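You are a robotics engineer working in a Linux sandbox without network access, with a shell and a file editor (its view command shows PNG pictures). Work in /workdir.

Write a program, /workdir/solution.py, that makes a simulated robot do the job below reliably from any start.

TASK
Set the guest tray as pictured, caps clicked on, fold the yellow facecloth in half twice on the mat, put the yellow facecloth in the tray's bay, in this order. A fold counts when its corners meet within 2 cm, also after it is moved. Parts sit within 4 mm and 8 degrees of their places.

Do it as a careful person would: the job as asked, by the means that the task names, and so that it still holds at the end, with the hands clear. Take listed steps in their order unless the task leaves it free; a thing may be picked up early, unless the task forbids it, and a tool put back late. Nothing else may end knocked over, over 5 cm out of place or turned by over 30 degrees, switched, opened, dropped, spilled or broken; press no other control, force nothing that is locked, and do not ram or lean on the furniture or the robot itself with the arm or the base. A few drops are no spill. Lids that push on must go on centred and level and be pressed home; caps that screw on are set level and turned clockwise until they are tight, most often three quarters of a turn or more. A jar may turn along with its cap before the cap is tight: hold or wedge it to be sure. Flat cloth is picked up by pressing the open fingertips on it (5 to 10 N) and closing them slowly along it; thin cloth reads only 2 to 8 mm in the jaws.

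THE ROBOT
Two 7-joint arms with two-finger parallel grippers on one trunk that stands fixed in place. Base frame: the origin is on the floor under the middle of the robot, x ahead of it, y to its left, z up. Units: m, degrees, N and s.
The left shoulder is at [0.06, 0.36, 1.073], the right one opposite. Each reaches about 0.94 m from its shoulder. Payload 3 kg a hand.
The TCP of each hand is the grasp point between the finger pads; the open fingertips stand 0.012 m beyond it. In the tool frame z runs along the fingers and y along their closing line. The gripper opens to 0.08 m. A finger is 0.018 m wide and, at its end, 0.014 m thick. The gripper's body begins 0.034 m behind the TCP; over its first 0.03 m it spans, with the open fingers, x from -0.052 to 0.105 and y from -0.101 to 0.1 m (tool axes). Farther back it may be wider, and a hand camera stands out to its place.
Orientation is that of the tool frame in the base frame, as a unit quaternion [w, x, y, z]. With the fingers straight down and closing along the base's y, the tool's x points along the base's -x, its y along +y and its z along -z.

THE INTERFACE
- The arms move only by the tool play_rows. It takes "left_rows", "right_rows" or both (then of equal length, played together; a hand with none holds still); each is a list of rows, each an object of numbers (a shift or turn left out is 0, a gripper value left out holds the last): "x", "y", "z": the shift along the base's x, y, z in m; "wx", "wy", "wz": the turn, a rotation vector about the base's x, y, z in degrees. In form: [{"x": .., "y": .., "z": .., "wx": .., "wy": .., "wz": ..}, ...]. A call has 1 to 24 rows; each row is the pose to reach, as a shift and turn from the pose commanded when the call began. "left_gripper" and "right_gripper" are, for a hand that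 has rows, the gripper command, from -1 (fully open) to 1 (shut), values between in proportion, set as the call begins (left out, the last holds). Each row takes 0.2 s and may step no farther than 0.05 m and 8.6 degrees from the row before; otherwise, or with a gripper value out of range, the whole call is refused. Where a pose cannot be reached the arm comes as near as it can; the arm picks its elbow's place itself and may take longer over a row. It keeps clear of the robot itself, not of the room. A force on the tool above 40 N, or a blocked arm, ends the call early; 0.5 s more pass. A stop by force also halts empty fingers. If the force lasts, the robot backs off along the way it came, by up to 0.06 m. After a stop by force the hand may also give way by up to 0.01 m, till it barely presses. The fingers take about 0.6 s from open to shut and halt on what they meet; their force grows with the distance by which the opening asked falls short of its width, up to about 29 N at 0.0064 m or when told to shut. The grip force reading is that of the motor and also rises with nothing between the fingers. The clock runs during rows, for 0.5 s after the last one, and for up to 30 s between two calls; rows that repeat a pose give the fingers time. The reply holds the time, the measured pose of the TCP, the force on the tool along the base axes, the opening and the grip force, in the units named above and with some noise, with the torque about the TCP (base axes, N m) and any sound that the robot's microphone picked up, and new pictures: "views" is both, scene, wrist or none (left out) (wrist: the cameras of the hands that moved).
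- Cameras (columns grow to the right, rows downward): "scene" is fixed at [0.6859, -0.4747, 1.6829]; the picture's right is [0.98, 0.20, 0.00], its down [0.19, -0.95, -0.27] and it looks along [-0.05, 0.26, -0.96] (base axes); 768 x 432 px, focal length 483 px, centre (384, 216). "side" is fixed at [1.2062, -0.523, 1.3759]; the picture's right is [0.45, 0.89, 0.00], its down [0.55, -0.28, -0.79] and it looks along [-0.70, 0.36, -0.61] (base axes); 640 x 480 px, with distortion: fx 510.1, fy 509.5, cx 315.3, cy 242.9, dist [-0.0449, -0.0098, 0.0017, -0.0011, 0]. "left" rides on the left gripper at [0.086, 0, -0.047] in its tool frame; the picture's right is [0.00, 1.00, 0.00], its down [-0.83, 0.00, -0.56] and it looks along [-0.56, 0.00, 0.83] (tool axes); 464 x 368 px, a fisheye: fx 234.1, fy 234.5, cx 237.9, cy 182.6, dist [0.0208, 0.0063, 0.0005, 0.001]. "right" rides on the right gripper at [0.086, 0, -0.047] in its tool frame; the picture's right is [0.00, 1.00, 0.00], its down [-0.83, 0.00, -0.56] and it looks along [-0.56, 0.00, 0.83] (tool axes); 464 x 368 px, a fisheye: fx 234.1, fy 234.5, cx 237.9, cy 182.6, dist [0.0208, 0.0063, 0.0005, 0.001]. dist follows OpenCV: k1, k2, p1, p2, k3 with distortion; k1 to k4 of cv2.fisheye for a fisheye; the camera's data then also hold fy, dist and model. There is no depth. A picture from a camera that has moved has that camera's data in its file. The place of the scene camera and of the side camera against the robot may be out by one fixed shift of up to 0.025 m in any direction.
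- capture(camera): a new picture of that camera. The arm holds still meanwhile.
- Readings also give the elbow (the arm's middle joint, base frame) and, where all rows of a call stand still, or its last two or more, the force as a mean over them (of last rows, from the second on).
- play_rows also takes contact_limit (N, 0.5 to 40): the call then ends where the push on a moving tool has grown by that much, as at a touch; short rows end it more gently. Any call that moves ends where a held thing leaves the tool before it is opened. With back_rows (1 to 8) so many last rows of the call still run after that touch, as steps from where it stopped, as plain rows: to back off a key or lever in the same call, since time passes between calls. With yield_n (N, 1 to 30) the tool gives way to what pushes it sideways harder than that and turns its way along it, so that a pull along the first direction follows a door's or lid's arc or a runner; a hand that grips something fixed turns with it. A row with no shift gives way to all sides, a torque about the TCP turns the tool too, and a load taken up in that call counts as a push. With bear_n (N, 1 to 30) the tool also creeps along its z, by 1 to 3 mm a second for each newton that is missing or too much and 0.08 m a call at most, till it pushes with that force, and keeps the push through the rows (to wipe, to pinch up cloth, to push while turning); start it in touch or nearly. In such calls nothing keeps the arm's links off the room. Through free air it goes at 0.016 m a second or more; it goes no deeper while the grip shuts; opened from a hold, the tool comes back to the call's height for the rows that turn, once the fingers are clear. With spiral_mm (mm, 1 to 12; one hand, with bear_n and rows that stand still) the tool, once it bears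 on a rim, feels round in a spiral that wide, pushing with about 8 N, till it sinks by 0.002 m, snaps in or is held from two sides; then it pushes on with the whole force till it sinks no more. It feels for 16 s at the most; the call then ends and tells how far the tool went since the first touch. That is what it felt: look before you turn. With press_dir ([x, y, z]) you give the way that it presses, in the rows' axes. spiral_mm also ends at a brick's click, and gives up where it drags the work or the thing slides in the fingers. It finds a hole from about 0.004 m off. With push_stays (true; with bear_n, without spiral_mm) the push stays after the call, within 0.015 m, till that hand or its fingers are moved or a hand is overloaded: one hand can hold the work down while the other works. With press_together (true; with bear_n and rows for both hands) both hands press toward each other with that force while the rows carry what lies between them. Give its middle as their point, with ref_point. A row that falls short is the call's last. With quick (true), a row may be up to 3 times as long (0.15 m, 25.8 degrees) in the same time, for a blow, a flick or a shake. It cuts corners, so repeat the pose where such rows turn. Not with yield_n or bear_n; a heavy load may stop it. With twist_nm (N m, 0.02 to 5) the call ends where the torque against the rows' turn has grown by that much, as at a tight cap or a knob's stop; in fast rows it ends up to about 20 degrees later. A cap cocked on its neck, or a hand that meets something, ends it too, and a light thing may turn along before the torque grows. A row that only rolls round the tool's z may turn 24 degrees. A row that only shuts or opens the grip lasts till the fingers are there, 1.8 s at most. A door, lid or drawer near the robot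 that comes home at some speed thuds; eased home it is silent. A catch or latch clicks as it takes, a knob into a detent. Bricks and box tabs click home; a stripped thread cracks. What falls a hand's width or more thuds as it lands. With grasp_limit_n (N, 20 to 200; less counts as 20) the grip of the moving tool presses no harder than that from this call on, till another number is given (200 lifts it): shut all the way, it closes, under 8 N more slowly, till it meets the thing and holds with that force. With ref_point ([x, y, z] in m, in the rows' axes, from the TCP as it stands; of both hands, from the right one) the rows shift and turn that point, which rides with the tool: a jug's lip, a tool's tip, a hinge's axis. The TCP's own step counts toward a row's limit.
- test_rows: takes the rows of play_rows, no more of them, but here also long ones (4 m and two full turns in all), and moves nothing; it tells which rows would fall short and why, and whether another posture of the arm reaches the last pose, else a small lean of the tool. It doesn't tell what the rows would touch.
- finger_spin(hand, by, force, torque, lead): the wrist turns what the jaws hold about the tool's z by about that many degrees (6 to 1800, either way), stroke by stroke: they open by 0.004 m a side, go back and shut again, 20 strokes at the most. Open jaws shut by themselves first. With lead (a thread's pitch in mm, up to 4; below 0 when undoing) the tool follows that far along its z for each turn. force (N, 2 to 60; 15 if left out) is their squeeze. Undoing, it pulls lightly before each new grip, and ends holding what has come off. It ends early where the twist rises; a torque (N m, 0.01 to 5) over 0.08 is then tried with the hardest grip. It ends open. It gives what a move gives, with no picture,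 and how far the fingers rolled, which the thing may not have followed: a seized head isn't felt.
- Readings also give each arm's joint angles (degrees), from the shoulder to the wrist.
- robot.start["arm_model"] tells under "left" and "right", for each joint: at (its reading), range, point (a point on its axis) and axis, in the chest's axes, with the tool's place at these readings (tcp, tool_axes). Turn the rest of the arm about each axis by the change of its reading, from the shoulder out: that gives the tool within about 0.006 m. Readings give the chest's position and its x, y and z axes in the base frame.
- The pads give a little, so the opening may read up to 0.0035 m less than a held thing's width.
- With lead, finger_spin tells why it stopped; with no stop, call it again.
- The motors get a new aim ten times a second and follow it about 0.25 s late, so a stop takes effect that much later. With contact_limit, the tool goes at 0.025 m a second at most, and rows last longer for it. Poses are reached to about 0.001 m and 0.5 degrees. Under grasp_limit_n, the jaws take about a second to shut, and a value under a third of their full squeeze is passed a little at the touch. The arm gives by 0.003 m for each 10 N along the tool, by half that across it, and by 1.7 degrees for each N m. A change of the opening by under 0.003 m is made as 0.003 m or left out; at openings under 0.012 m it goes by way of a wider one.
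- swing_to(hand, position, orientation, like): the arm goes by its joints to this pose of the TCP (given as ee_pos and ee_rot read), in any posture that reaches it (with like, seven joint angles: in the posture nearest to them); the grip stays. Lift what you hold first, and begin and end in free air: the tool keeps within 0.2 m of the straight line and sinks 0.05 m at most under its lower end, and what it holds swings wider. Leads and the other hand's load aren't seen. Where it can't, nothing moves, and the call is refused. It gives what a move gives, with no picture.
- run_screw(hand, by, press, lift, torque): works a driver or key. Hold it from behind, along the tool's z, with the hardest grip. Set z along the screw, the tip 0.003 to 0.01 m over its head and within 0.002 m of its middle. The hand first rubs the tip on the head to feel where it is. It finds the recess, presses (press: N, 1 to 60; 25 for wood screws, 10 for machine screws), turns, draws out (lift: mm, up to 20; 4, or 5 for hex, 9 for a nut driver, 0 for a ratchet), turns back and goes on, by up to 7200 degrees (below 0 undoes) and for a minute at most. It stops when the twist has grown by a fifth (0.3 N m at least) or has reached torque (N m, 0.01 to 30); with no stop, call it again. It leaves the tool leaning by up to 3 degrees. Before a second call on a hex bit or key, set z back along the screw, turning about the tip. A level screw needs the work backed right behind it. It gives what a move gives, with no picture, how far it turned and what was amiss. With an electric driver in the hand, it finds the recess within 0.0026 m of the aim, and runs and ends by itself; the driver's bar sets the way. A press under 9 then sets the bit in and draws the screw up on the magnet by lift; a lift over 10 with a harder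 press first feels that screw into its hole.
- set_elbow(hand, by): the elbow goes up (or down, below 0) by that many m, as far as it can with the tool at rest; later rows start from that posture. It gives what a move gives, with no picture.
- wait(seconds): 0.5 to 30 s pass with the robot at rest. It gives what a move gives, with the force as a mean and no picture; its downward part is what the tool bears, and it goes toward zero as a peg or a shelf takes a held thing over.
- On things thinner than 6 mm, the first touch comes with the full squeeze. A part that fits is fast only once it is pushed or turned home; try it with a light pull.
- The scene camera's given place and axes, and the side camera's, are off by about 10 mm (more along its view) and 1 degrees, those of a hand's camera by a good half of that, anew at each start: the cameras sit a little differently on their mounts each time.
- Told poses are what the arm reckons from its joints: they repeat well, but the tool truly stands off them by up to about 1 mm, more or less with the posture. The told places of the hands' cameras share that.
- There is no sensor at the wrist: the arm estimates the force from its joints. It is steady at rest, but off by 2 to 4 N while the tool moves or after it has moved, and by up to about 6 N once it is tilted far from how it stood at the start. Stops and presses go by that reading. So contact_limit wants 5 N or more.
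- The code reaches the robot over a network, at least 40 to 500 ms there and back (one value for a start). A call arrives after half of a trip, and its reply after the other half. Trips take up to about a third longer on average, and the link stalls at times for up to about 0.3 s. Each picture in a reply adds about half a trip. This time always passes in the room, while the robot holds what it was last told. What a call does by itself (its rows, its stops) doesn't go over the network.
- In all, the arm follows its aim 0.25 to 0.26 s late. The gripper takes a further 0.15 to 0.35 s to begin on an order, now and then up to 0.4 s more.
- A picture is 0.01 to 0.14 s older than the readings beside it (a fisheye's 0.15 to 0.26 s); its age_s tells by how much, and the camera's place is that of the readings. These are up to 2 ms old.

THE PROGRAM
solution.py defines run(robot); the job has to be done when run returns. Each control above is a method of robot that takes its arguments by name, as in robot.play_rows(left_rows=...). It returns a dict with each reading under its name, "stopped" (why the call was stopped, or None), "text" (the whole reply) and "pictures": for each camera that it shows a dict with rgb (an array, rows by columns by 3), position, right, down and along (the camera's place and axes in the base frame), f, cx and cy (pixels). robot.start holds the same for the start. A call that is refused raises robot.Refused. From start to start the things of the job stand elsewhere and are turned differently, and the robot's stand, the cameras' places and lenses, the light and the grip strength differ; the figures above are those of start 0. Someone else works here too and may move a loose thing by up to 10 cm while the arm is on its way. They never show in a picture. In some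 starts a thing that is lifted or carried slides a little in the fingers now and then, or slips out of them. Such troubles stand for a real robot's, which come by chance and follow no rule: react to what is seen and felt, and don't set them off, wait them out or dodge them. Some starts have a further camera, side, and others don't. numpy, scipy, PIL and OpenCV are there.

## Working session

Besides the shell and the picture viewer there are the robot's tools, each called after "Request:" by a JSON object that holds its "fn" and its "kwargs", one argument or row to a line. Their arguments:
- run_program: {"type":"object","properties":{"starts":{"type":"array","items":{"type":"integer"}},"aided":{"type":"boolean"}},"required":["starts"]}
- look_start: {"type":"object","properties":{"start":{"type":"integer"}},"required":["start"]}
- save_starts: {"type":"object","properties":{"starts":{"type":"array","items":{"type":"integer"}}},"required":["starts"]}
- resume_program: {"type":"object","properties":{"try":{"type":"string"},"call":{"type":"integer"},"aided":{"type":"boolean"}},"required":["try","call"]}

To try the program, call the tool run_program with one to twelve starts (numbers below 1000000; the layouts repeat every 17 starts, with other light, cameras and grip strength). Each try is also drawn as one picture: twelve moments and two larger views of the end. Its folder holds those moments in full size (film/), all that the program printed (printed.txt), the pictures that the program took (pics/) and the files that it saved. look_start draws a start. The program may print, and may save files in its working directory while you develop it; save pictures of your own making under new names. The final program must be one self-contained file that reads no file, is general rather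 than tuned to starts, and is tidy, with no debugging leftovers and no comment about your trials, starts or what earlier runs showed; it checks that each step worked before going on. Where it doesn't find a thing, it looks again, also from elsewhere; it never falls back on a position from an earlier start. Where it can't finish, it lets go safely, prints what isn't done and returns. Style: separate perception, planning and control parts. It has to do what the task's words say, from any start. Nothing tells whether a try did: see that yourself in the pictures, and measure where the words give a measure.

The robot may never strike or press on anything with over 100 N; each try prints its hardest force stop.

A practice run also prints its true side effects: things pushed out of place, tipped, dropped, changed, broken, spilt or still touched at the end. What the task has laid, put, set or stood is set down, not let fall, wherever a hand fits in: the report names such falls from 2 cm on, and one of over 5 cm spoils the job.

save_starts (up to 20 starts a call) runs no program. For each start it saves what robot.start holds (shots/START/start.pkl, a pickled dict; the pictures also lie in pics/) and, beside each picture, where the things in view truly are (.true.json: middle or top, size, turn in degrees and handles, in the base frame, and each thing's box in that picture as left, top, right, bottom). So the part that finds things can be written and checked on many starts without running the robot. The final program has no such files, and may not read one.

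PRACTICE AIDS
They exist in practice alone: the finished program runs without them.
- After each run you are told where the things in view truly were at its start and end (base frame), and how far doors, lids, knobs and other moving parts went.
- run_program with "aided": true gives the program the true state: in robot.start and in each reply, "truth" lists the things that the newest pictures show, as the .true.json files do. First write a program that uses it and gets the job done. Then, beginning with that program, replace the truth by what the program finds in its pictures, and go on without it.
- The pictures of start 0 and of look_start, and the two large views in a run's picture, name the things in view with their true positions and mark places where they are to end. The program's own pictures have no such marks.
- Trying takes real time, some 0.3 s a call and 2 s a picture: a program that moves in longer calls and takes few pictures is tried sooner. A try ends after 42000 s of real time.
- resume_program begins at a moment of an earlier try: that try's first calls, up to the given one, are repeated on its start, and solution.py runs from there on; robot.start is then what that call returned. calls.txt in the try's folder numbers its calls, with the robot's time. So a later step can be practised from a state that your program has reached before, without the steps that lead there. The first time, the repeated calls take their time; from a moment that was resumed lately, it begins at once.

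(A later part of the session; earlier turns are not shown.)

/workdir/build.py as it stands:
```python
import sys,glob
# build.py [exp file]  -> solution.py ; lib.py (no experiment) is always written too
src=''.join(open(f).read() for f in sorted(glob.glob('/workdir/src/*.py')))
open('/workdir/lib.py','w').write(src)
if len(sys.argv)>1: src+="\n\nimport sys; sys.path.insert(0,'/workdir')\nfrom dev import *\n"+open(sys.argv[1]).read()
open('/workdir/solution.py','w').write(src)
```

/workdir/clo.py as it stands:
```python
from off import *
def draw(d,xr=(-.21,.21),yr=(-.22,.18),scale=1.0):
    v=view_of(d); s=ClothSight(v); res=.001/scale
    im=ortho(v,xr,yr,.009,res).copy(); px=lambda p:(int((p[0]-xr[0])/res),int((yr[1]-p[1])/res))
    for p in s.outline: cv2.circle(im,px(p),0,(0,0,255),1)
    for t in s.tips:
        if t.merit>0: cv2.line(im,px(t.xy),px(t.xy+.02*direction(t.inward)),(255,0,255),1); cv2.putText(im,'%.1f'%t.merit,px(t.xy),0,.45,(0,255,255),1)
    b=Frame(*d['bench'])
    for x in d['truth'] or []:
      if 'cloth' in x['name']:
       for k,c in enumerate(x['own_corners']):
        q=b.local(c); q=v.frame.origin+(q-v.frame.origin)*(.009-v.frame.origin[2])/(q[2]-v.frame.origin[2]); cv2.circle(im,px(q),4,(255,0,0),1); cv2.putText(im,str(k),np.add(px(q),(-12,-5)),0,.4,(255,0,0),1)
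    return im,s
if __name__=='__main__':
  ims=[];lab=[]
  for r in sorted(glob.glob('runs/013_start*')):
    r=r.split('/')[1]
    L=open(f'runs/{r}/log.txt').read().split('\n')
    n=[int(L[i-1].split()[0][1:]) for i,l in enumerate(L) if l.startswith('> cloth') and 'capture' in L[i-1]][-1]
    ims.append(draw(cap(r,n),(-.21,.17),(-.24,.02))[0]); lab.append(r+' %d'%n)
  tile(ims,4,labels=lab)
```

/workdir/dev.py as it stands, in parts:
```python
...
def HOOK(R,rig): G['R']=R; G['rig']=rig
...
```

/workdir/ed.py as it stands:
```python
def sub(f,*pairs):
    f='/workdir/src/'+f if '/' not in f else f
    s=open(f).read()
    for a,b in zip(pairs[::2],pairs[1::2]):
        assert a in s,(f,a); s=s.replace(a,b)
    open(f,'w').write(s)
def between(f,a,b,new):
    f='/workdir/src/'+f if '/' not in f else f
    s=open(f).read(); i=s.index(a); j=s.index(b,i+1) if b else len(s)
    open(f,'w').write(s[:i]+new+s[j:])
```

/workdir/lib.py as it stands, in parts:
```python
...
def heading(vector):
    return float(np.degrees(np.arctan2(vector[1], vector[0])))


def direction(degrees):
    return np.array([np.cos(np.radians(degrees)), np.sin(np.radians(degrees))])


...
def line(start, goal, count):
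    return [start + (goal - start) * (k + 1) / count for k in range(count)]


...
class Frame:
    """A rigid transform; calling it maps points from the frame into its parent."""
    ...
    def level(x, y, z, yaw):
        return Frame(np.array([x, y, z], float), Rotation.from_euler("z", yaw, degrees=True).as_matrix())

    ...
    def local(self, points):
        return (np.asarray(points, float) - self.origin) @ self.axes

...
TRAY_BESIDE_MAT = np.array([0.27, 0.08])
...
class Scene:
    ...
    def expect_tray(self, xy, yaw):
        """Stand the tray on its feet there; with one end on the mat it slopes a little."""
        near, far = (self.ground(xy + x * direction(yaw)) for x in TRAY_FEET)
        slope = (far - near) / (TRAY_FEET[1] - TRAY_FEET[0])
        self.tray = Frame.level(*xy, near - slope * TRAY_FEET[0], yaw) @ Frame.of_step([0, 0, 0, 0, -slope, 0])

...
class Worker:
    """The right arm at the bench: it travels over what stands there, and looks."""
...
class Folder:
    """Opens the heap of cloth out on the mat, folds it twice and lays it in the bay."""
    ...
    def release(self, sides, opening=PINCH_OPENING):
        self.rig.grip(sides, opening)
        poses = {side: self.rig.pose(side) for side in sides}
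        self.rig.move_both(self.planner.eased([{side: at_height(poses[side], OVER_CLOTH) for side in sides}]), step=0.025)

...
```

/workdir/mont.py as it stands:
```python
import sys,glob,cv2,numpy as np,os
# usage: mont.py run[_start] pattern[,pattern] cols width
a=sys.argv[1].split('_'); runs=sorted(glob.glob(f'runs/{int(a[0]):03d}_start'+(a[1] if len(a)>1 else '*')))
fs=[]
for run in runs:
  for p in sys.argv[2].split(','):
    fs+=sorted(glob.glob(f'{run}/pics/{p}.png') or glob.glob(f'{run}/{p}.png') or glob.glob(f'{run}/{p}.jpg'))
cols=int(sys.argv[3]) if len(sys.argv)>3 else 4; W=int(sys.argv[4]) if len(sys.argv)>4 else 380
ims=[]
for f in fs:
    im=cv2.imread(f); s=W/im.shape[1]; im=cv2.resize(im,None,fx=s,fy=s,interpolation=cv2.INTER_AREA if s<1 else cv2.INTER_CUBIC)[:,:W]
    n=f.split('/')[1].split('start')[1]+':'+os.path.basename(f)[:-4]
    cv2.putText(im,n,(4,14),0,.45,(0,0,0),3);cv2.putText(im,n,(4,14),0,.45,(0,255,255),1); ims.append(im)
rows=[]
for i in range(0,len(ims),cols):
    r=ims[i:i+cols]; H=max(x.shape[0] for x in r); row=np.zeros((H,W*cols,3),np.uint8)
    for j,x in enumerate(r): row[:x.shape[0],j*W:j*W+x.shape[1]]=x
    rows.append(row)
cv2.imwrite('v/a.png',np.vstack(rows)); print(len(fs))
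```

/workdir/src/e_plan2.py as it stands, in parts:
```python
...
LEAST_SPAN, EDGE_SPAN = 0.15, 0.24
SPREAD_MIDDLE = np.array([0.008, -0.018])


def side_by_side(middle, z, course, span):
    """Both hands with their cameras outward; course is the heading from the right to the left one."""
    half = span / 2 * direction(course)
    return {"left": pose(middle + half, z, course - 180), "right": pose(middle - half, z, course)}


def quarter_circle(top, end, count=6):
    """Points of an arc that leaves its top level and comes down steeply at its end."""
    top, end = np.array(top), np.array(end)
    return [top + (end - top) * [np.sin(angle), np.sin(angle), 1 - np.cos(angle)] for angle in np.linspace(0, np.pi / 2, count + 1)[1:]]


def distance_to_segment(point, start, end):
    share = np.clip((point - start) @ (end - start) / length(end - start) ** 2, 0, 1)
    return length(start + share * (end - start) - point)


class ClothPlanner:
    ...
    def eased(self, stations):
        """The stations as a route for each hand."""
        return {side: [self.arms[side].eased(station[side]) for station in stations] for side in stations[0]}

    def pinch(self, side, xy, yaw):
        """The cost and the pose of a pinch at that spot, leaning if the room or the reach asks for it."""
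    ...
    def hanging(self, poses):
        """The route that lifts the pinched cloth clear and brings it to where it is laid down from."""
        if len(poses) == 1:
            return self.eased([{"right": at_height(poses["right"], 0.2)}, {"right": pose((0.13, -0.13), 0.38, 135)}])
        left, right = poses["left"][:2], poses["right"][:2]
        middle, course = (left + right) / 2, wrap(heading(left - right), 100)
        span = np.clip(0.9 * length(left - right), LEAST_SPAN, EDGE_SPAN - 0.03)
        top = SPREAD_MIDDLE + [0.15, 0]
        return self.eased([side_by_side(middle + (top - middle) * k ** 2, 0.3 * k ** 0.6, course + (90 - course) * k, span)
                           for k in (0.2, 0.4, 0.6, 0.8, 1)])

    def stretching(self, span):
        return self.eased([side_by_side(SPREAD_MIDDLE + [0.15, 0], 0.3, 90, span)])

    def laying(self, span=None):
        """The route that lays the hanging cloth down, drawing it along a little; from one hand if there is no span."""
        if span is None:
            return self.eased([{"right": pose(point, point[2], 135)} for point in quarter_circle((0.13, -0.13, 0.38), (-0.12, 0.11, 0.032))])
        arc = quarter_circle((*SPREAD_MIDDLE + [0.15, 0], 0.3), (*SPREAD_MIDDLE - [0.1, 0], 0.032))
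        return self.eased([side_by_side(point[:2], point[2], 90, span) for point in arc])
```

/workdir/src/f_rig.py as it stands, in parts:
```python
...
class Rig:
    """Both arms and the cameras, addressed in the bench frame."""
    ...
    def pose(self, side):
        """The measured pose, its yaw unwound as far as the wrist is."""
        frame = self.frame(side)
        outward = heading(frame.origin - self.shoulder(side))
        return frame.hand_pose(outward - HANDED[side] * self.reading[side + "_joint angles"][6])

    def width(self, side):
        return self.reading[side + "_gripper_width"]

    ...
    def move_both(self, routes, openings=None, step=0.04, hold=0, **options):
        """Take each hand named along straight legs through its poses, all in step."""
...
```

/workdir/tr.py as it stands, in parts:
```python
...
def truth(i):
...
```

Request:
{"fn": "run_program", "kwargs": {
  "starts": [11,12,6,2],
  "aided": true
}}

```text
start 11: the program ran to its end; ended at 432 s after 186 calls; force stops 0; side effects: none; picture: runs/015_start11/film.png
truly, at the start (base frame, m): soap dish middle [0.851, -0.455, 0.749], turned -37.0 degrees; soap rest middle [0.797, -0.507, 0.746], turned -47.0 degrees; guest soap middle [0.683, -0.457, 0.749], turned 61.0 degrees; cotton pot middle [0.756, -0.42, 0.763], turned -57.0 degrees; pot lid middle [0.637, -0.379, 0.749], turned -46.0 degrees; shampoo bottle middle [0.665, -0.256, 0.78], turned -45.0 degrees; lotion bottle middle [0.798, -0.611, 0.78], turned 15.0 degrees; shower gel bottle middle [0.569, -0.34, 0.78], turned -176.0 degrees; bath oil bottle middle [0.629, -0.209, 0.78], turned -49.0 degrees; bottle cap middle [0.716, -0.359, 0.748], turned -64.0 degrees; bottle cap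 middle [0.603, -0.293, 0.748], turned -65.0 degrees; bottle cap middle [0.513, -0.286, 0.748], turned 51.0 degrees; bottle cap middle [0.7, -0.286, 0.748], turned 129.0 degrees; yellow facecloth middle [0.555, -0.036, 0.767], its own corners [[0.457, -0.011, 0.753], [0.535, -0.047, 0.746], [0.598, -0.161, 0.779], [0.483, 0.016, 0.757]], 27% lying open; mat top [0.531, -0.056, 0.743], turned -45.0 degrees; tray's bay top [0.778, -0.19, 0.748], turned -45.0 degrees
truly, at the end (base frame, m): soap dish middle [0.851, -0.455, 0.749], turned -37.0 degrees; soap rest middle [0.797, -0.507, 0.746], turned -47.0 degrees; guest soap middle [0.683, -0.457, 0.749], turned 61.0 degrees; cotton pot middle [0.756, -0.42, 0.763], turned -57.0 degrees; pot lid middle [0.637, -0.379, 0.749], turned -46.0 degrees; shampoo bottle middle [0.665, -0.256, 0.78], turned -45.0 degrees; lotion bottle middle [0.798, -0.611, 0.78], turned 15.0 degrees; shower gel bottle middle [0.569, -0.34, 0.78], turned -176.0 degrees; bath oil bottle middle [0.629, -0.209, 0.78], turned -49.0 degrees; bottle cap middle [0.716, -0.359, 0.748], turned -64.0 degrees; bottle cap middle [0.603, -0.293, 0.748], turned -65.0 degrees; bottle cap middle [0.513, -0.286, 0.748], turned 51.0 degrees; bottle cap middle [0.7, -0.286, 0.748], turned 129.0 degrees; yellow facecloth middle [0.45, -0.02, 0.755], its own corners [[0.344, -0.12, 0.746], [0.409, -0.087, 0.749], [0.56, 0.087, 0.746], [0.478, 0.002, 0.746]], 44% lying open; mat top [0.531, -0.056, 0.743], turned -45.0 degrees; tray's bay top [0.778, -0.19, 0.748], turned -45.0 degrees
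the cloth would not lie flat

start 12: the program ran to its end; ended at 365 s after 173 calls; force stops 0; side effects: none; picture: runs/015_start12/film.png
truly, at the start (base frame, m): soap dish middle [0.848, -0.473, 0.749], turned -42.0 degrees; soap rest middle [0.792, -0.531, 0.746], turned 59.0 degrees; guest soap middle [0.708, -0.455, 0.749], turned 44.0 degrees; cotton pot middle [0.795, -0.394, 0.763], turned -36.0 degrees; pot lid middle [0.654, -0.411, 0.749], turned -40.0 degrees; shampoo bottle middle [0.679, -0.277, 0.78], turned -71.0 degrees; lotion bottle middle [0.605, -0.356, 0.78], turned -52.0 degrees; shower gel bottle middle [0.738, -0.36, 0.78], turned -112.0 degrees; bath oil bottle middle [0.643, -0.227, 0.78], turned -51.0 degrees; bottle cap middle [0.73, -0.502, 0.748], turned 173.0 degrees; bottle cap middle [0.508, -0.288, 0.748], turned -154.0 degrees; bottle cap middle [0.604, -0.283, 0.748], turned -38.0 degrees; bottle cap middle [0.542, -0.322, 0.748], turned 73.0 degrees; yellow facecloth middle [0.553, -0.014, 0.765], its own corners [[0.454, -0.014, 0.753], [0.535, -0.028, 0.746], [0.646, -0.125, 0.749], [0.464, 0.011, 0.766]], 31% lying open; mat top [0.531, -0.056, 0.743], turned -45.0 degrees; tray's bay top [0.778, -0.19, 0.748], turned -45.0 degrees
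truly, at the end (base frame, m): soap dish middle [0.848, -0.473, 0.749], turned -42.0 degrees; soap rest middle [0.792, -0.531, 0.746], turned 59.0 degrees; guest soap middle [0.708, -0.455, 0.749], turned 44.0 degrees; cotton pot middle [0.795, -0.394, 0.763], turned -36.0 degrees; pot lid middle [0.654, -0.411, 0.749], turned -40.0 degrees; shampoo bottle middle [0.679, -0.277, 0.78], turned -71.0 degrees; lotion bottle middle [0.605, -0.356, 0.78], turned -52.0 degrees; shower gel bottle middle [0.738, -0.36, 0.78], turned -112.0 degrees; bath oil bottle middle [0.643, -0.227, 0.78], turned -51.0 degrees; bottle cap middle [0.73, -0.502, 0.748], turned 173.0 degrees; bottle cap middle [0.508, -0.288, 0.748], turned -154.0 degrees; bottle cap middle [0.604, -0.283, 0.748], turned -38.0 degrees; bottle cap middle [0.542, -0.322, 0.748], turned 73.0 degrees; yellow facecloth middle [0.44, -0.004, 0.758], its own corners [[0.532, 0.07, 0.746], [0.361, -0.103, 0.746], [0.466, -0.067, 0.746], [0.542, 0.091, 0.755]], 39% lying open; mat top [0.531, -0.056, 0.743], turned -45.0 degrees; tray's bay top [0.778, -0.19, 0.748], turned -45.0 degrees
the cloth would not lie flat

start 6: the program ran to its end; ended at 403 s after 179 calls; force stops 0; side effects: none; picture: runs/015_start6/film.png
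truly, at the start (base frame, m): soap dish middle [0.778, -0.537, 0.749], turned -50.0 degrees; soap rest middle [0.718, -0.573, 0.746], turned -50.0 degrees; guest soap middle [0.639, -0.544, 0.749], turned -153.0 degrees; cotton pot middle [0.639, -0.454, 0.763], turned -47.0 degrees; pot lid middle [0.578, -0.481, 0.749], turned -44.0 degrees; shampoo bottle middle [0.569, -0.298, 0.78], turned -43.0 degrees; lotion bottle middle [0.495, -0.389, 0.78], turned 110.0 degrees; shower gel bottle middle [0.717, -0.461, 0.78], turned 113.0 degrees; bath oil bottle middle [0.611, -0.343, 0.78], turned -127.0 degrees; bottle cap middle [0.412, -0.349, 0.748], turned -36.0 degrees; bottle cap middle [0.555, -0.433, 0.748], turned 37.0 degrees; bottle cap middle [0.544, -0.349, 0.748], turned -26.0 degrees; bottle cap middle [0.673, -0.413, 0.748], turned 31.0 degrees; yellow facecloth middle [0.51, -0.127, 0.768], its own corners [[0.41, -0.138, 0.753], [0.494, -0.141, 0.746], [0.622, -0.227, 0.767], [0.418, -0.107, 0.77]], 30% lying open; mat top [0.46, -0.126, 0.743], turned -45.0 degrees; tray's bay top [0.708, -0.26, 0.748], turned -45.0 degrees
truly, at the end (base frame, m): soap dish middle [0.778, -0.537, 0.749], turned -50.0 degrees; soap rest middle [0.718, -0.573, 0.746], turned -50.0 degrees; guest soap middle [0.639, -0.544, 0.749], turned -153.0 degrees; cotton pot middle [0.639, -0.454, 0.763], turned -47.0 degrees; pot lid middle [0.578, -0.481, 0.749], turned -44.0 degrees; shampoo bottle middle [0.569, -0.298, 0.78], turned -43.0 degrees; lotion bottle middle [0.495, -0.389, 0.78], turned 110.0 degrees; shower gel bottle middle [0.717, -0.461, 0.78], turned 113.0 degrees; bath oil bottle middle [0.611, -0.343, 0.78], turned -127.0 degrees; bottle cap middle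 [0.412, -0.349, 0.748], turned -36.0 degrees; bottle cap middle [0.555, -0.433, 0.748], turned 37.0 degrees; bottle cap middle [0.544, -0.349, 0.748], turned -26.0 degrees; bottle cap middle [0.673, -0.413, 0.748], turned 31.0 degrees; yellow facecloth middle [0.386, -0.075, 0.755], its own corners [[0.434, -0.014, 0.77], [0.304, -0.186, 0.746], [0.451, -0.173, 0.746], [0.484, 0.017, 0.774]], 45% lying open; mat top [0.46, -0.126, 0.743], turned -45.0 degrees; tray's bay top [0.708, -0.26, 0.748], turned -45.0 degrees
the cloth would not lie flat

start 2: the program ran to its end; ended at 338 s after 166 calls; force stops 0; side effects: none; picture: runs/015_start2/film.png
truly, at the start (base frame, m): soap dish middle [0.933, -0.212, 0.749], turned 1.0 degrees; soap rest middle [0.923, -0.331, 0.746], turned 133.0 degrees; guest soap middle [0.846, -0.291, 0.749], turned 87.0 degrees; cotton pot middle [0.83, -0.217, 0.763], turned -48.0 degrees; pot lid middle [0.756, -0.333, 0.749], turned 65.0 degrees; shampoo bottle middle [0.698, -0.212, 0.78], turned -1.0 degrees; lotion bottle middle [0.731, -0.265, 0.78], turned 115.0 degrees; shower gel bottle middle [0.746, -0.214, 0.78], turned -3.0 degrees; bath oil bottle middle [0.61, -0.211, 0.78], turned 8.0 degrees; bottle cap middle [0.602, -0.348, 0.748], turned 26.0 degrees; bottle cap middle [0.696, -0.342, 0.748], turned -13.0 degrees; bottle cap middle [0.63, -0.276, 0.748], turned 36.0 degrees; bottle cap middle [0.682, -0.286, 0.748], turned 125.0 degrees; yellow facecloth middle [0.457, -0.126, 0.766], its own corners [[0.394, -0.201, 0.753], [0.457, -0.144, 0.746], [0.599, -0.134, 0.766], [0.376, -0.173, 0.761]], 31% lying open; mat top [0.415, -0.164, 0.743], turned 0.0 degrees; tray's bay top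 [0.685, -0.084, 0.748], turned 0.0 degrees
truly, at the end (base frame, m): soap dish middle [0.933, -0.212, 0.749], turned 1.0 degrees; soap rest middle [0.923, -0.331, 0.746], turned 133.0 degrees; guest soap middle [0.846, -0.291, 0.749], turned 87.0 degrees; cotton pot middle [0.83, -0.217, 0.763], turned -48.0 degrees; pot lid middle [0.756, -0.333, 0.749], turned 65.0 degrees; shampoo bottle middle [0.698, -0.212, 0.78], turned -1.0 degrees; lotion bottle middle [0.731, -0.265, 0.78], turned 115.0 degrees; shower gel bottle middle [0.746, -0.214, 0.78], turned -3.0 degrees; bath oil bottle middle [0.61, -0.211, 0.78], turned 8.0 degrees; bottle cap middle [0.602, -0.348, 0.748], turned 26.0 degrees; bottle cap middle [0.696, -0.342, 0.748], turned -13.0 degrees; bottle cap middle [0.63, -0.276, 0.748], turned 36.0 degrees; bottle cap middle [0.682, -0.286, 0.748], turned 125.0 degrees; yellow facecloth middle [0.314, -0.122, 0.753], its own corners [[0.221, 0.004, 0.741], [0.39, -0.091, 0.746], [0.426, -0.21, 0.746], [0.412, -0.087, 0.746]], 46% lying open; mat top [0.415, -0.164, 0.743], turned 0.0 degrees; tray's bay top [0.685, -0.084, 0.748], turned 0.0 degrees
the cloth would not lie flat
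```

```bash
cd /workdir; ./py looks.py 15 .5 look,folded; for k in 11 12 6 2; do echo == $k; grep -h -E "^> (pinched|span|TRIAL|nopose|refused)|reach,|TROUBLE" runs/015_start$k/log.txt | cut -c1-260 | sed "s/'//g; s/pinched//" | tr '\n' ';' | sed 's/> TRIAL/\nTRIAL/g'; echo; done
```

```text
== 11
>  (right, 0.0029, 0.0187);>  (left, 0.0, 0.023) (right, 0.0022, 0.0204);>  (left, 0.0029, 0.0228) (right, 0.0089, 0.0196);> span 0.2346 False 0.0024 0.0026;>  (left, 0.0074, 0.019) (right, 0.0038, 0.0223);> span 0.2339 False 0.0043 0.0038;>  (left, 0.0048, 0.0194) (right, 0.0, 0.0202);>  (left, 0.0041, 0.0193) (right, 0.0074, 0.0201);> span 0.2339 False 0.0041 0.0038;>  (left, 0.0041, 0.02) (right, 0.0, 0.0202);>  (left, 0.0046, 0.0252) (right, 0.0038, 0.0202);> span 0.2121 True 0.0043 0.0038;>  (right, 0.0, 0.0209);>  (left, 0.0036, 0.0236) (right, 0.0031, 0.0265);> span 0.2129 True 0.0036 0.0029;>  (left, 0.0048, 0.0209) (right, 0.0067, 0.0238);> span 0.2327 False 0.0048 0.0065;>  (left, 0.0077, 0.0224) (right, 0.0084, 0.0264);> span 0.2321 False 0.0034 0.0067;TROUBLE the cloth would not lie flat;
== 12
>  (left, 0.0073, 0.0241) (right, 0.0081, 0.0189);> span 0.2105 True 0.0051 0.0035;>  (left, 0.007, 0.0258) (right, 0.0, 0.0199);>  (left, 0.0038, 0.0247) (right, 0.0, 0.0234);>  (left, 0.0081, 0.0228) (right, 0.0, 0.0204);>  (left, 0.0089, 0.0224) (right, 0.0, 0.0202);>  (left, 0.0103, 0.0214) (right, 0.0, 0.0204);>  (left, 0.0089, 0.0208) (right, 0.0, 0.0243);>  (left, 0.0089, 0.0204) (right, 0.0, 0.0239);>  (left, 0.0089, 0.0224) (right, 0.0014, 0.0218);>  (left, 0.0089, 0.0202) (right, 0.0, 0.0229);>  (left, 0.01, 0.0198) (right, 0.0027, 0.0225);> span 0.2216 True 0.0084 0.0024;>  (left, 0.0084, 0.0204) (right, 0.0043, 0.0217);> span 0.2097 True 0.0078 0.0035;TROUBLE the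 cloth would not lie flat;
== 6
>  (left, 0.0049, 0.022) (right, 0.0041, 0.0192);> span 0.2102 True 0.0045 0.0040;>  (left, 0.0034, 0.0245) (right, 0.0047, 0.0243);> span 0.2331 False 0.0032 0.0043;>  (left, 0.0029, 0.0203) (right, 0.0049, 0.0241);> span 0.2345 False 0.0027 0.0029;>  (left, 0.0023, 0.0208) (right, 0.0, 0.0191);>  (left, 0.0029, 0.021) (right, 0.0, 0.019);>  (left, 0.0025, 0.0211) (right, 0.0, 0.0195);>  (left, 0.0023, 0.0212) (right, 0.0, 0.019);>  (left, 0.0022, 0.021) (right, 0.0, 0.0197);>  (left, 0.0029, 0.0208) (right, 0.0085, 0.0192);> span 0.2344 False 0.0022 0.0079;>  (left, 0.0, 0.0201) (right, 0.0056, 0.0203); #156 n=13 t=355.2 {right_gripper: -1.0} r [0.3349, -0.1613, 1.0166] F[0.2, -0.4, -0.1] w79.7 g0  right hand out of reach, approached as far as the arm can: row 7 (row 7: the arm would meet the other arm; short by 0.025 m and 5.0 degrees);>  (left, 0.0047, 0.0195) (right, 0.0043, 0.0256);> span 0.2344 False 0.0040 0.0041;>  (left, 0.0043, 0.0204) (right, 0.0, 0.0191);TROUBLE the cloth would not lie flat;
== 2
>  (right, 0.004, 0.0185);>  (right, 0.0, 0.0196);>  (right, 0.0, 0.0186);>  (right, 0.0, 0.0248);>  (right, 0.007, 0.0188);>  (left, 0.0, 0.0219) (right, 0.0, 0.0188);>  (left, 0.0049, 0.0231) (right, 0.0, 0.019);>  (left, 0.0025, 0.0216) (right, 0.0, 0.0187);>  (left, 0.0056, 0.0212) (right, 0.0, 0.0259);>  (left, 0.0, 0.0209) (right, 0.0, 0.0187);>  (left, 0.0025, 0.0221) (right, 0.0, 0.0186);>  (left, 0.0, 0.0253) (right, 0.0, 0.0279);TROUBLE the cloth would not lie flat;
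```

View /workdir/v/a.png

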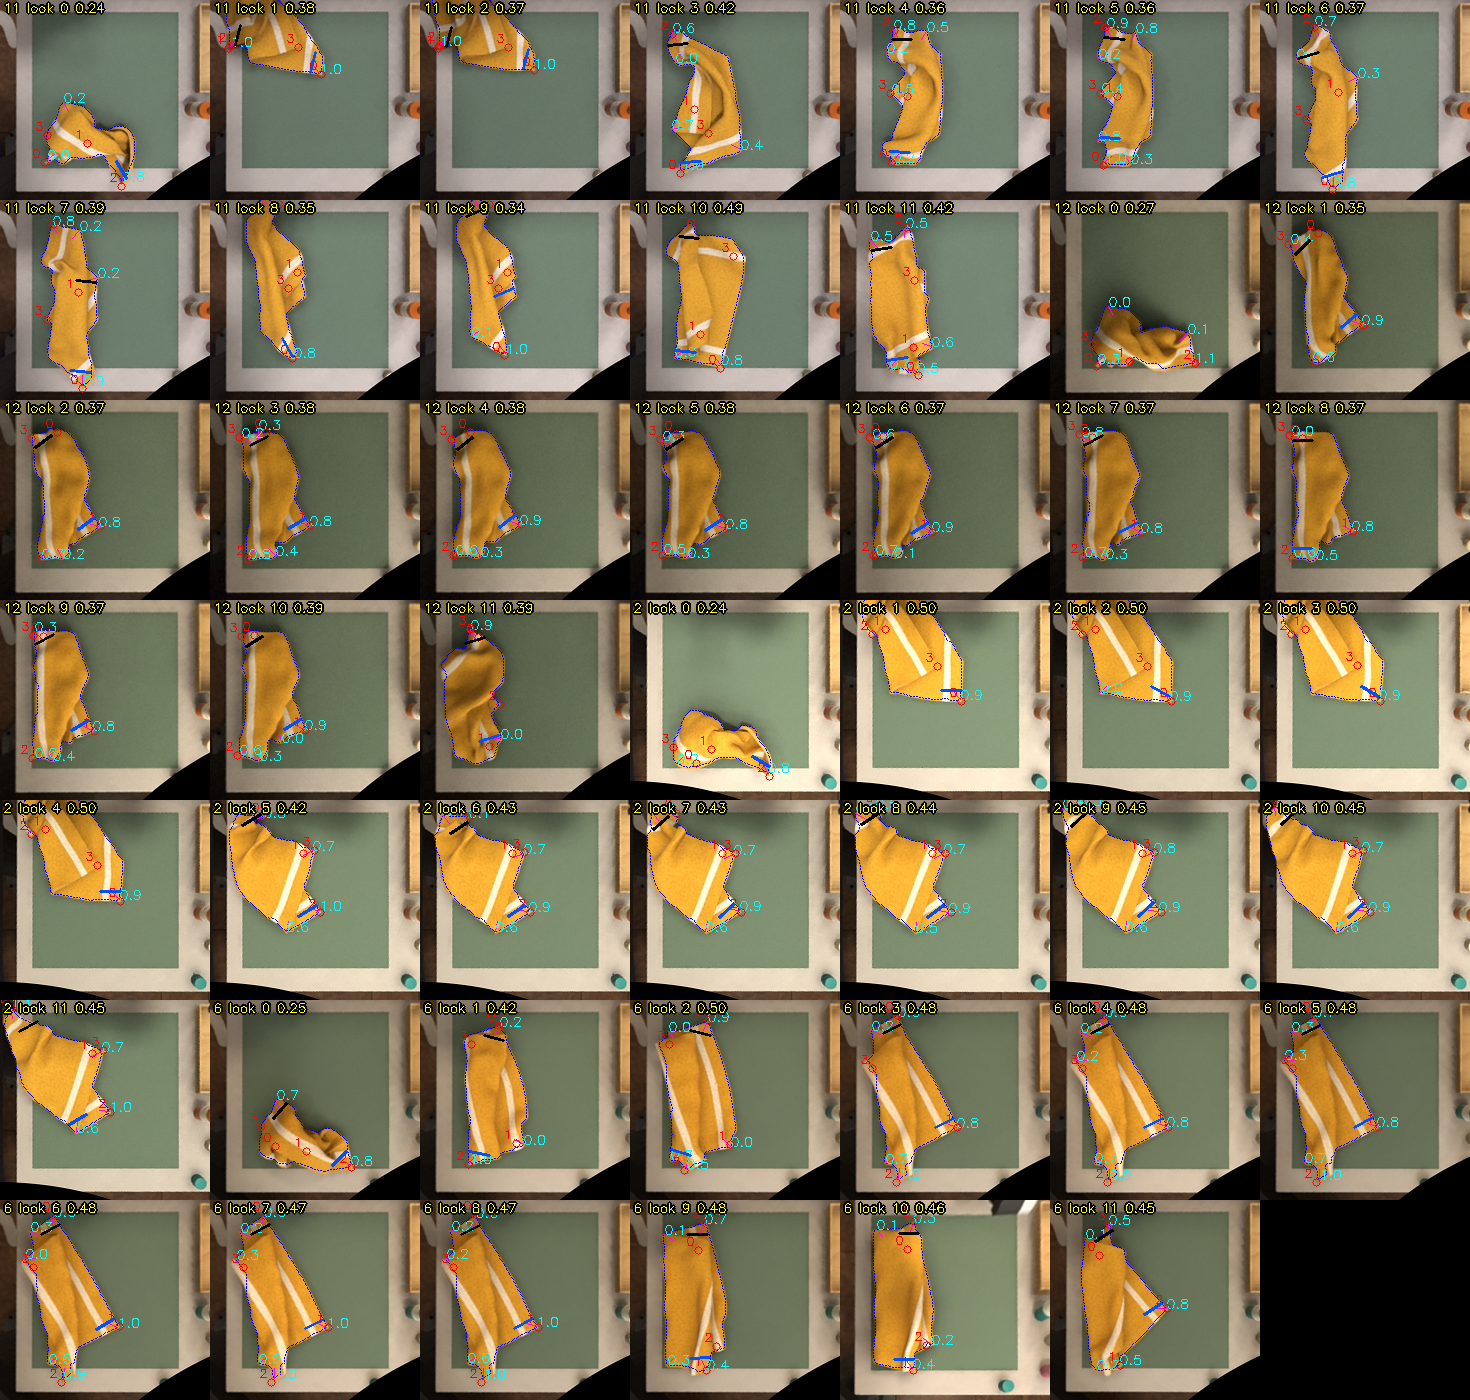

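```bash
cd /workdir
python - <<'E'
from ed import *
between('e_plan2.py','def quarter_circle','def distance_to_segment','')
between('e_plan2.py','    def laying(self',None,'''    def laying(self, span=None):
        """The route that lays the hanging cloth down, drawing it along a little; from one hand if there is no span."""
        if span is None:
            return self.eased([{"right": step} for step in line(pose(LAY_FROM_ONE, 0.37, 135), pose(LAY_TO_ONE, 0.032, 135), 4)])
        return self.eased([side_by_side(step[:2], step[2], 90, span) for step in line(LAY_FROM, LAY_TO, 4)])
''')
sub('e_plan2.py','SPREAD_MIDDLE = np.array([0.008, -0.018])\n','''SPREAD_MIDDLE = np.array([0.008, -0.018])
LAY_FROM, LAY_TO = np.array([0.2, -0.018, 0.29]), np.array([-0.1, -0.018, 0.032])
LAY_FROM_ONE, LAY_TO_ONE = (0.24, -0.15), (-0.12, 0.09)
''','pose((0.13, -0.13), 0.38, 135)','pose(LAY_FROM_ONE, 0.37, 135)',
'''        top = SPREAD_MIDDLE + [0.15, 0]
''','','middle + (top - middle) * k ** 2, 0.3 * k ** 0.6','middle + (LAY_FROM[:2] - middle) * k ** 2, LAY_FROM[2] * k ** 0.6',
'side_by_side(SPREAD_MIDDLE + [0.15, 0], 0.3, 90, span)','side_by_side(LAY_FROM[:2], LAY_FROM[2], 90, span)')
E
cat > exp/pinch1.py <<'E'
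def tc(R,rig): return rig.bench.local(R.truth['yellow facecloth']['own_corners'])
def run(robot):
    R=Rec(robot); rig=Rig(R); HOOK(R,rig)
    import tr; m=R.truth['mat']; rig.bench=Frame.level(*m['top'][:2],.74,m['yaw'])
    w=Worker(rig); f=Folder(w); w.scene.expect_tray(TRAY_BESIDE_MAT,0)
    rng=np.random.default_rng(1)
    P=[(o,v,s) for o in (.04,.046,.052,.06) for v in (-.009,-.003,.003) for s in (.006,.014)]
    for n_,k in enumerate(rng.permutation(len(P))):
        op,over,side=P[k]; sgn=1 if (n_//3)%2==0 else -1
        C=tc(R,rig); far=np.argsort(-sgn*C[:,0])[:2]; far=far[np.argsort(-C[far,1])]
        course=heading(C[far[0]]-C[far[1]]); u=direction(course); n=sgn*direction(course+90)
        d=op/2+over
        poses={'left':f.planner.pinch('left',C[far[0],:2]+n*d-u*side,course-180)[1],'right':f.planner.pinch('right',C[far[1],:2]+n*d+u*side,course)[1]}
        if any(p is None for p in poses.values()): log('> nopose'); continue
        f.pinch(poses,.026,op,8)
        rig.move_both({s:[p+[*-n*.004,.035,0,0,0]] for s,p in poses.items()},hold=1,views='wrist' if n_<4 else 'none')
        C1=tc(R,rig); W=[rig.width(s) for s in poses]
        rel=[np.round(1000*np.array([(C1[k,:2]-rig.pose(s)[:2])@n,(C1[k,:2]-rig.pose(s)[:2])@u*sg,C1[k,2]-rig.pose(s)[2]])).tolist() for k,s,sg in zip(far,poses,(1,-1))]
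        rig.move_both({s:[p+[*-n*.012,.008,0,0,0]] for s,p in poses.items()})
        f.release(poses,.05)
        log('> TRIAL op %d over %d side %d'%(op*1000,over*1000,side*1000),'z0',np.round(C[far,2]*1000),'pitch',[p[4] for p in poses.values()],'w',W,'held',rel,'sides',np.round(1000*np.linalg.norm(C-np.roll(C,1,0),axis=1)))
E
python build.py exp/pinch1.py; tail -2 runs/014_start9/calls.txt
```

```text
90 205.2 s play_rows
91 205.3 s capture
```

Request:
{"fn": "resume_program", "kwargs": {
  "try": "014_start9",
  "call": 91,
  "aided": true
}}

```text
start 9: the program ran to its end; ended at 586 s after 189 calls; force stops 0; side effects: none; picture: runs/016_start9/film.png
truly, at the start (base frame, m): soap dish middle [0.819, -0.462, 0.749], turned -41.0 degrees; soap rest middle [0.785, -0.536, 0.746], turned -25.0 degrees; guest soap middle [0.726, -0.433, 0.749], turned 52.0 degrees; cotton pot middle [0.785, -0.378, 0.763], turned -48.0 degrees; pot lid middle [0.67, -0.383, 0.749], turned -51.0 degrees; shampoo bottle middle [0.653, -0.245, 0.78], turned -59.0 degrees; lotion bottle middle [0.612, -0.344, 0.78], turned -114.0 degrees; shower gel bottle middle [0.699, -0.278, 0.78], turned -42.0 degrees; bath oil bottle middle [0.658, -0.312, 0.78], turned -54.0 degrees; bottle cap middle [0.58, -0.289, 0.748], turned -26.0 degrees; bottle cap middle [0.523, -0.321, 0.748], turned -112.0 degrees; bottle cap middle [0.562, -0.364, 0.748], turned -154.0 degrees; bottle cap middle [0.683, -0.472, 0.748], turned 129.0 degrees; yellow facecloth middle [0.478, -0.055, 0.765], its own corners [[0.387, -0.092, 0.755], [0.467, -0.075, 0.746], [0.606, -0.125, 0.758], [0.385, -0.063, 0.759]], 32% lying open; mat top [0.531, -0.056, 0.743], turned -45.0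 degrees; tray's bay top [0.778, -0.19, 0.748], turned -45.0 degrees
truly, at the end (base frame, m): soap dish middle [0.819, -0.462, 0.749], turned -41.0 degrees; soap rest middle [0.785, -0.536, 0.746], turned -25.0 degrees; guest soap middle [0.726, -0.433, 0.749], turned 52.0 degrees; cotton pot middle [0.785, -0.378, 0.763], turned -48.0 degrees; pot lid middle [0.67, -0.383, 0.749], turned -51.0 degrees; shampoo bottle middle [0.653, -0.245, 0.78], turned -59.0 degrees; lotion bottle middle [0.612, -0.344, 0.78], turned -114.0 degrees; shower gel bottle middle [0.699, -0.278, 0.78], turned -42.0 degrees; bath oil bottle middle [0.658, -0.312, 0.78], turned -54.0 degrees; bottle cap middle [0.58, -0.289, 0.748], turned -26.0 degrees; bottle cap middle [0.523, -0.321, 0.748], turned -112.0 degrees; bottle cap middle [0.562, -0.364, 0.748], turned -154.0 degrees; bottle cap middle [0.683, -0.472, 0.748], turned 129.0 degrees; yellow facecloth middle [0.475, -0.031, 0.748], its own corners [[0.496, 0.098, 0.746], [0.321, -0.08, 0.748], [0.502, -0.202, 0.746], [0.636, 0.011, 0.746]], 80% lying open; mat top [0.531, -0.056, 0.743], turned -45.0 degrees; tray's bay top [0.778, -0.19, 0.748], turned -45.0 degrees
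```

```bash
cd /workdir; grep -h -E "^> (TRIAL|nopose|refused)|TROUBLE" runs/016_start9/log.txt | cut -c9-200 | sed 's/\.0\b//g; s/pitch \[np.float64(0), np.float64(0)\]//'; ls runs/016_start9/pics | tail; python mont.py 16 '*left,*right' 4 380
```

```text
op 60 over -3 side 14 z0 [8. 7.] pitch [np.float64(-12), np.float64(0)] w [0.0099, 0.0051] held [[-2, 11, -14], [-2, 10, -11]] sides [255. 253. 256. 256.]

op 52 over 3 side 14 z0 [ 8. 11.]  w [0.0058, 0.0041] held [[-8, 16, -28], [-6, 13, -29]] sides [241. 255. 248. 247.]
op 52 over 3 side 6 z0 [6. 7.] pitch [np.float64(-12), np.float64(0)] w [0.0058, 0.0071] held [[-0, 5, -19], [-5, 4, -29]] sides [221. 256. 224. 257.]
op 60 over 3 side 14 z0 [6. 6.] pitch [np.float64(-12), np.float64(0)] w [0.0054, 0.0041] held [[-29, 13, -39], [-28, 13, -40]] sides [178. 258. 182. 257.]
op 60 over 3 side 6 z0 [6. 6.] pitch [np.float64(-24), np.float64(0)] w [0.0044, 0.0051] held [[-9, 2, -30], [-6, 4, -29]] sides [173. 256. 182. 258.]
op 52 over -3 side 14 z0 [6. 6.] pitch [np.float64(-12), np.float64(0)] w [0.0051, 0.0078] held [[-2, 13, -14], [-1, 4, -12]] sides [168. 256. 163. 246.]
op 60 over -3 side 6 z0 [6. 9.] pitch [np.float64(-12), np.float64(0)] w [0.0048, 0] held [[-19, 5, -41], [-18, 10, -43]] sides [164. 255. 150. 239.]
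op 46 over 3 side 14 z0 [6. 6.] pitch [np.float64(-12), np.float64(0)] w [0.0054, 0.0041] held [[-4, 12, -15], [-11, 14, -42]] sides [175. 255. 135. 245.]
op 40 over -3 side 6 z0 [6. 6.] pitch [np.float64(-12), np.float64(0)] w [0.0044, 0.0034] held [[-5, 5, -40], [-11, 6, -42]] sides [167. 251. 141. 245.]
op 52 over -9 side 6 z0 [6. 6.]  w [0.0065, 0.0044] held [[5, 5, -43], [11, 7, -43]] sides [159. 251. 150. 243.]
op 46 over 3 side 6 z0 [6. 6.] pitch [np.float64(-12), np.float64(0)] w [0.0037, 0.0041] held [[-6, -3, -26], [-18, 5, -42]] sides [135. 250. 127. 245.]
op 40 over -3 side 14 z0 [6. 6.] pitch [np.float64(-12), np.float64(0)] w [0.0048, 0.0041] held [[-2, 12, -15], [-14, 13, -42]] sides [131. 250. 143. 244.]
op 40 over 3 side 6 z0 [6. 6.] pitch [np.float64(-12), np.float64(0)] w [0.0044, 0.0041] held [[-2, 5, -15], [-19, 10, -40]] sides [153. 250. 160. 242.]
op 40 over 3 side 14 z0 [6. 6.]  w [0, 0.0031] held [[-23, 15, -41], [-8, 11, -38]] sides [173. 251. 162. 248.]
op 46 over -3 side 6 z0 [6. 8.]  w [0.0037, 0.0048] held [[-6, -0, -41], [0, 6, -12]] sides [207. 256. 163. 250.]
op 40 over -9 side 6 z0 [6. 6.]  w [0.0041, 0.0082] held [[2, 2, -42], [2, -6, -3]] sides [178. 253. 176. 255.]
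op 46 over -3 side 14 z0 [8. 7.] pitch [np.float64(-12), np.float64(0)] w [0.0044, 0.0068] held [[-1, 11, -12], [-3, 12, -13]] sides [155. 244. 181. 254.]
op 52 over -3 side 6 z0 [8. 6.] pitch [np.float64(-24), np.float64(0)] w [0.0041, 0.0048] held [[-1, 2, -13], [-3, 5, -13]] sides [174. 250. 187. 249.]

op 52 over -9 side 14 z0 [6. 6.]  w [0.0065, 0.0044] held [[2, 10, -26], [1, 16, -12]] sides [204. 250. 217. 249.]
op 46 over -9 side 6 z0 [6. 6.]  w [0.0041, 0.0044] held [[-1, 5, -40], [0, 7, -10]] sides [176. 246. 237. 257.]
op 60 over -9 side 14 z0 [6. 6.]  w [0.0037, 0.0048] held [[-30, 15, -40], [-0, 14, -8]] sides [162. 245. 228. 257.]
118_right.json
118_right.png
125_left.json
125_left.png
125_right.json
125_right.png
135_left.json
135_left.png
135_right.json
135_right.png
5
```

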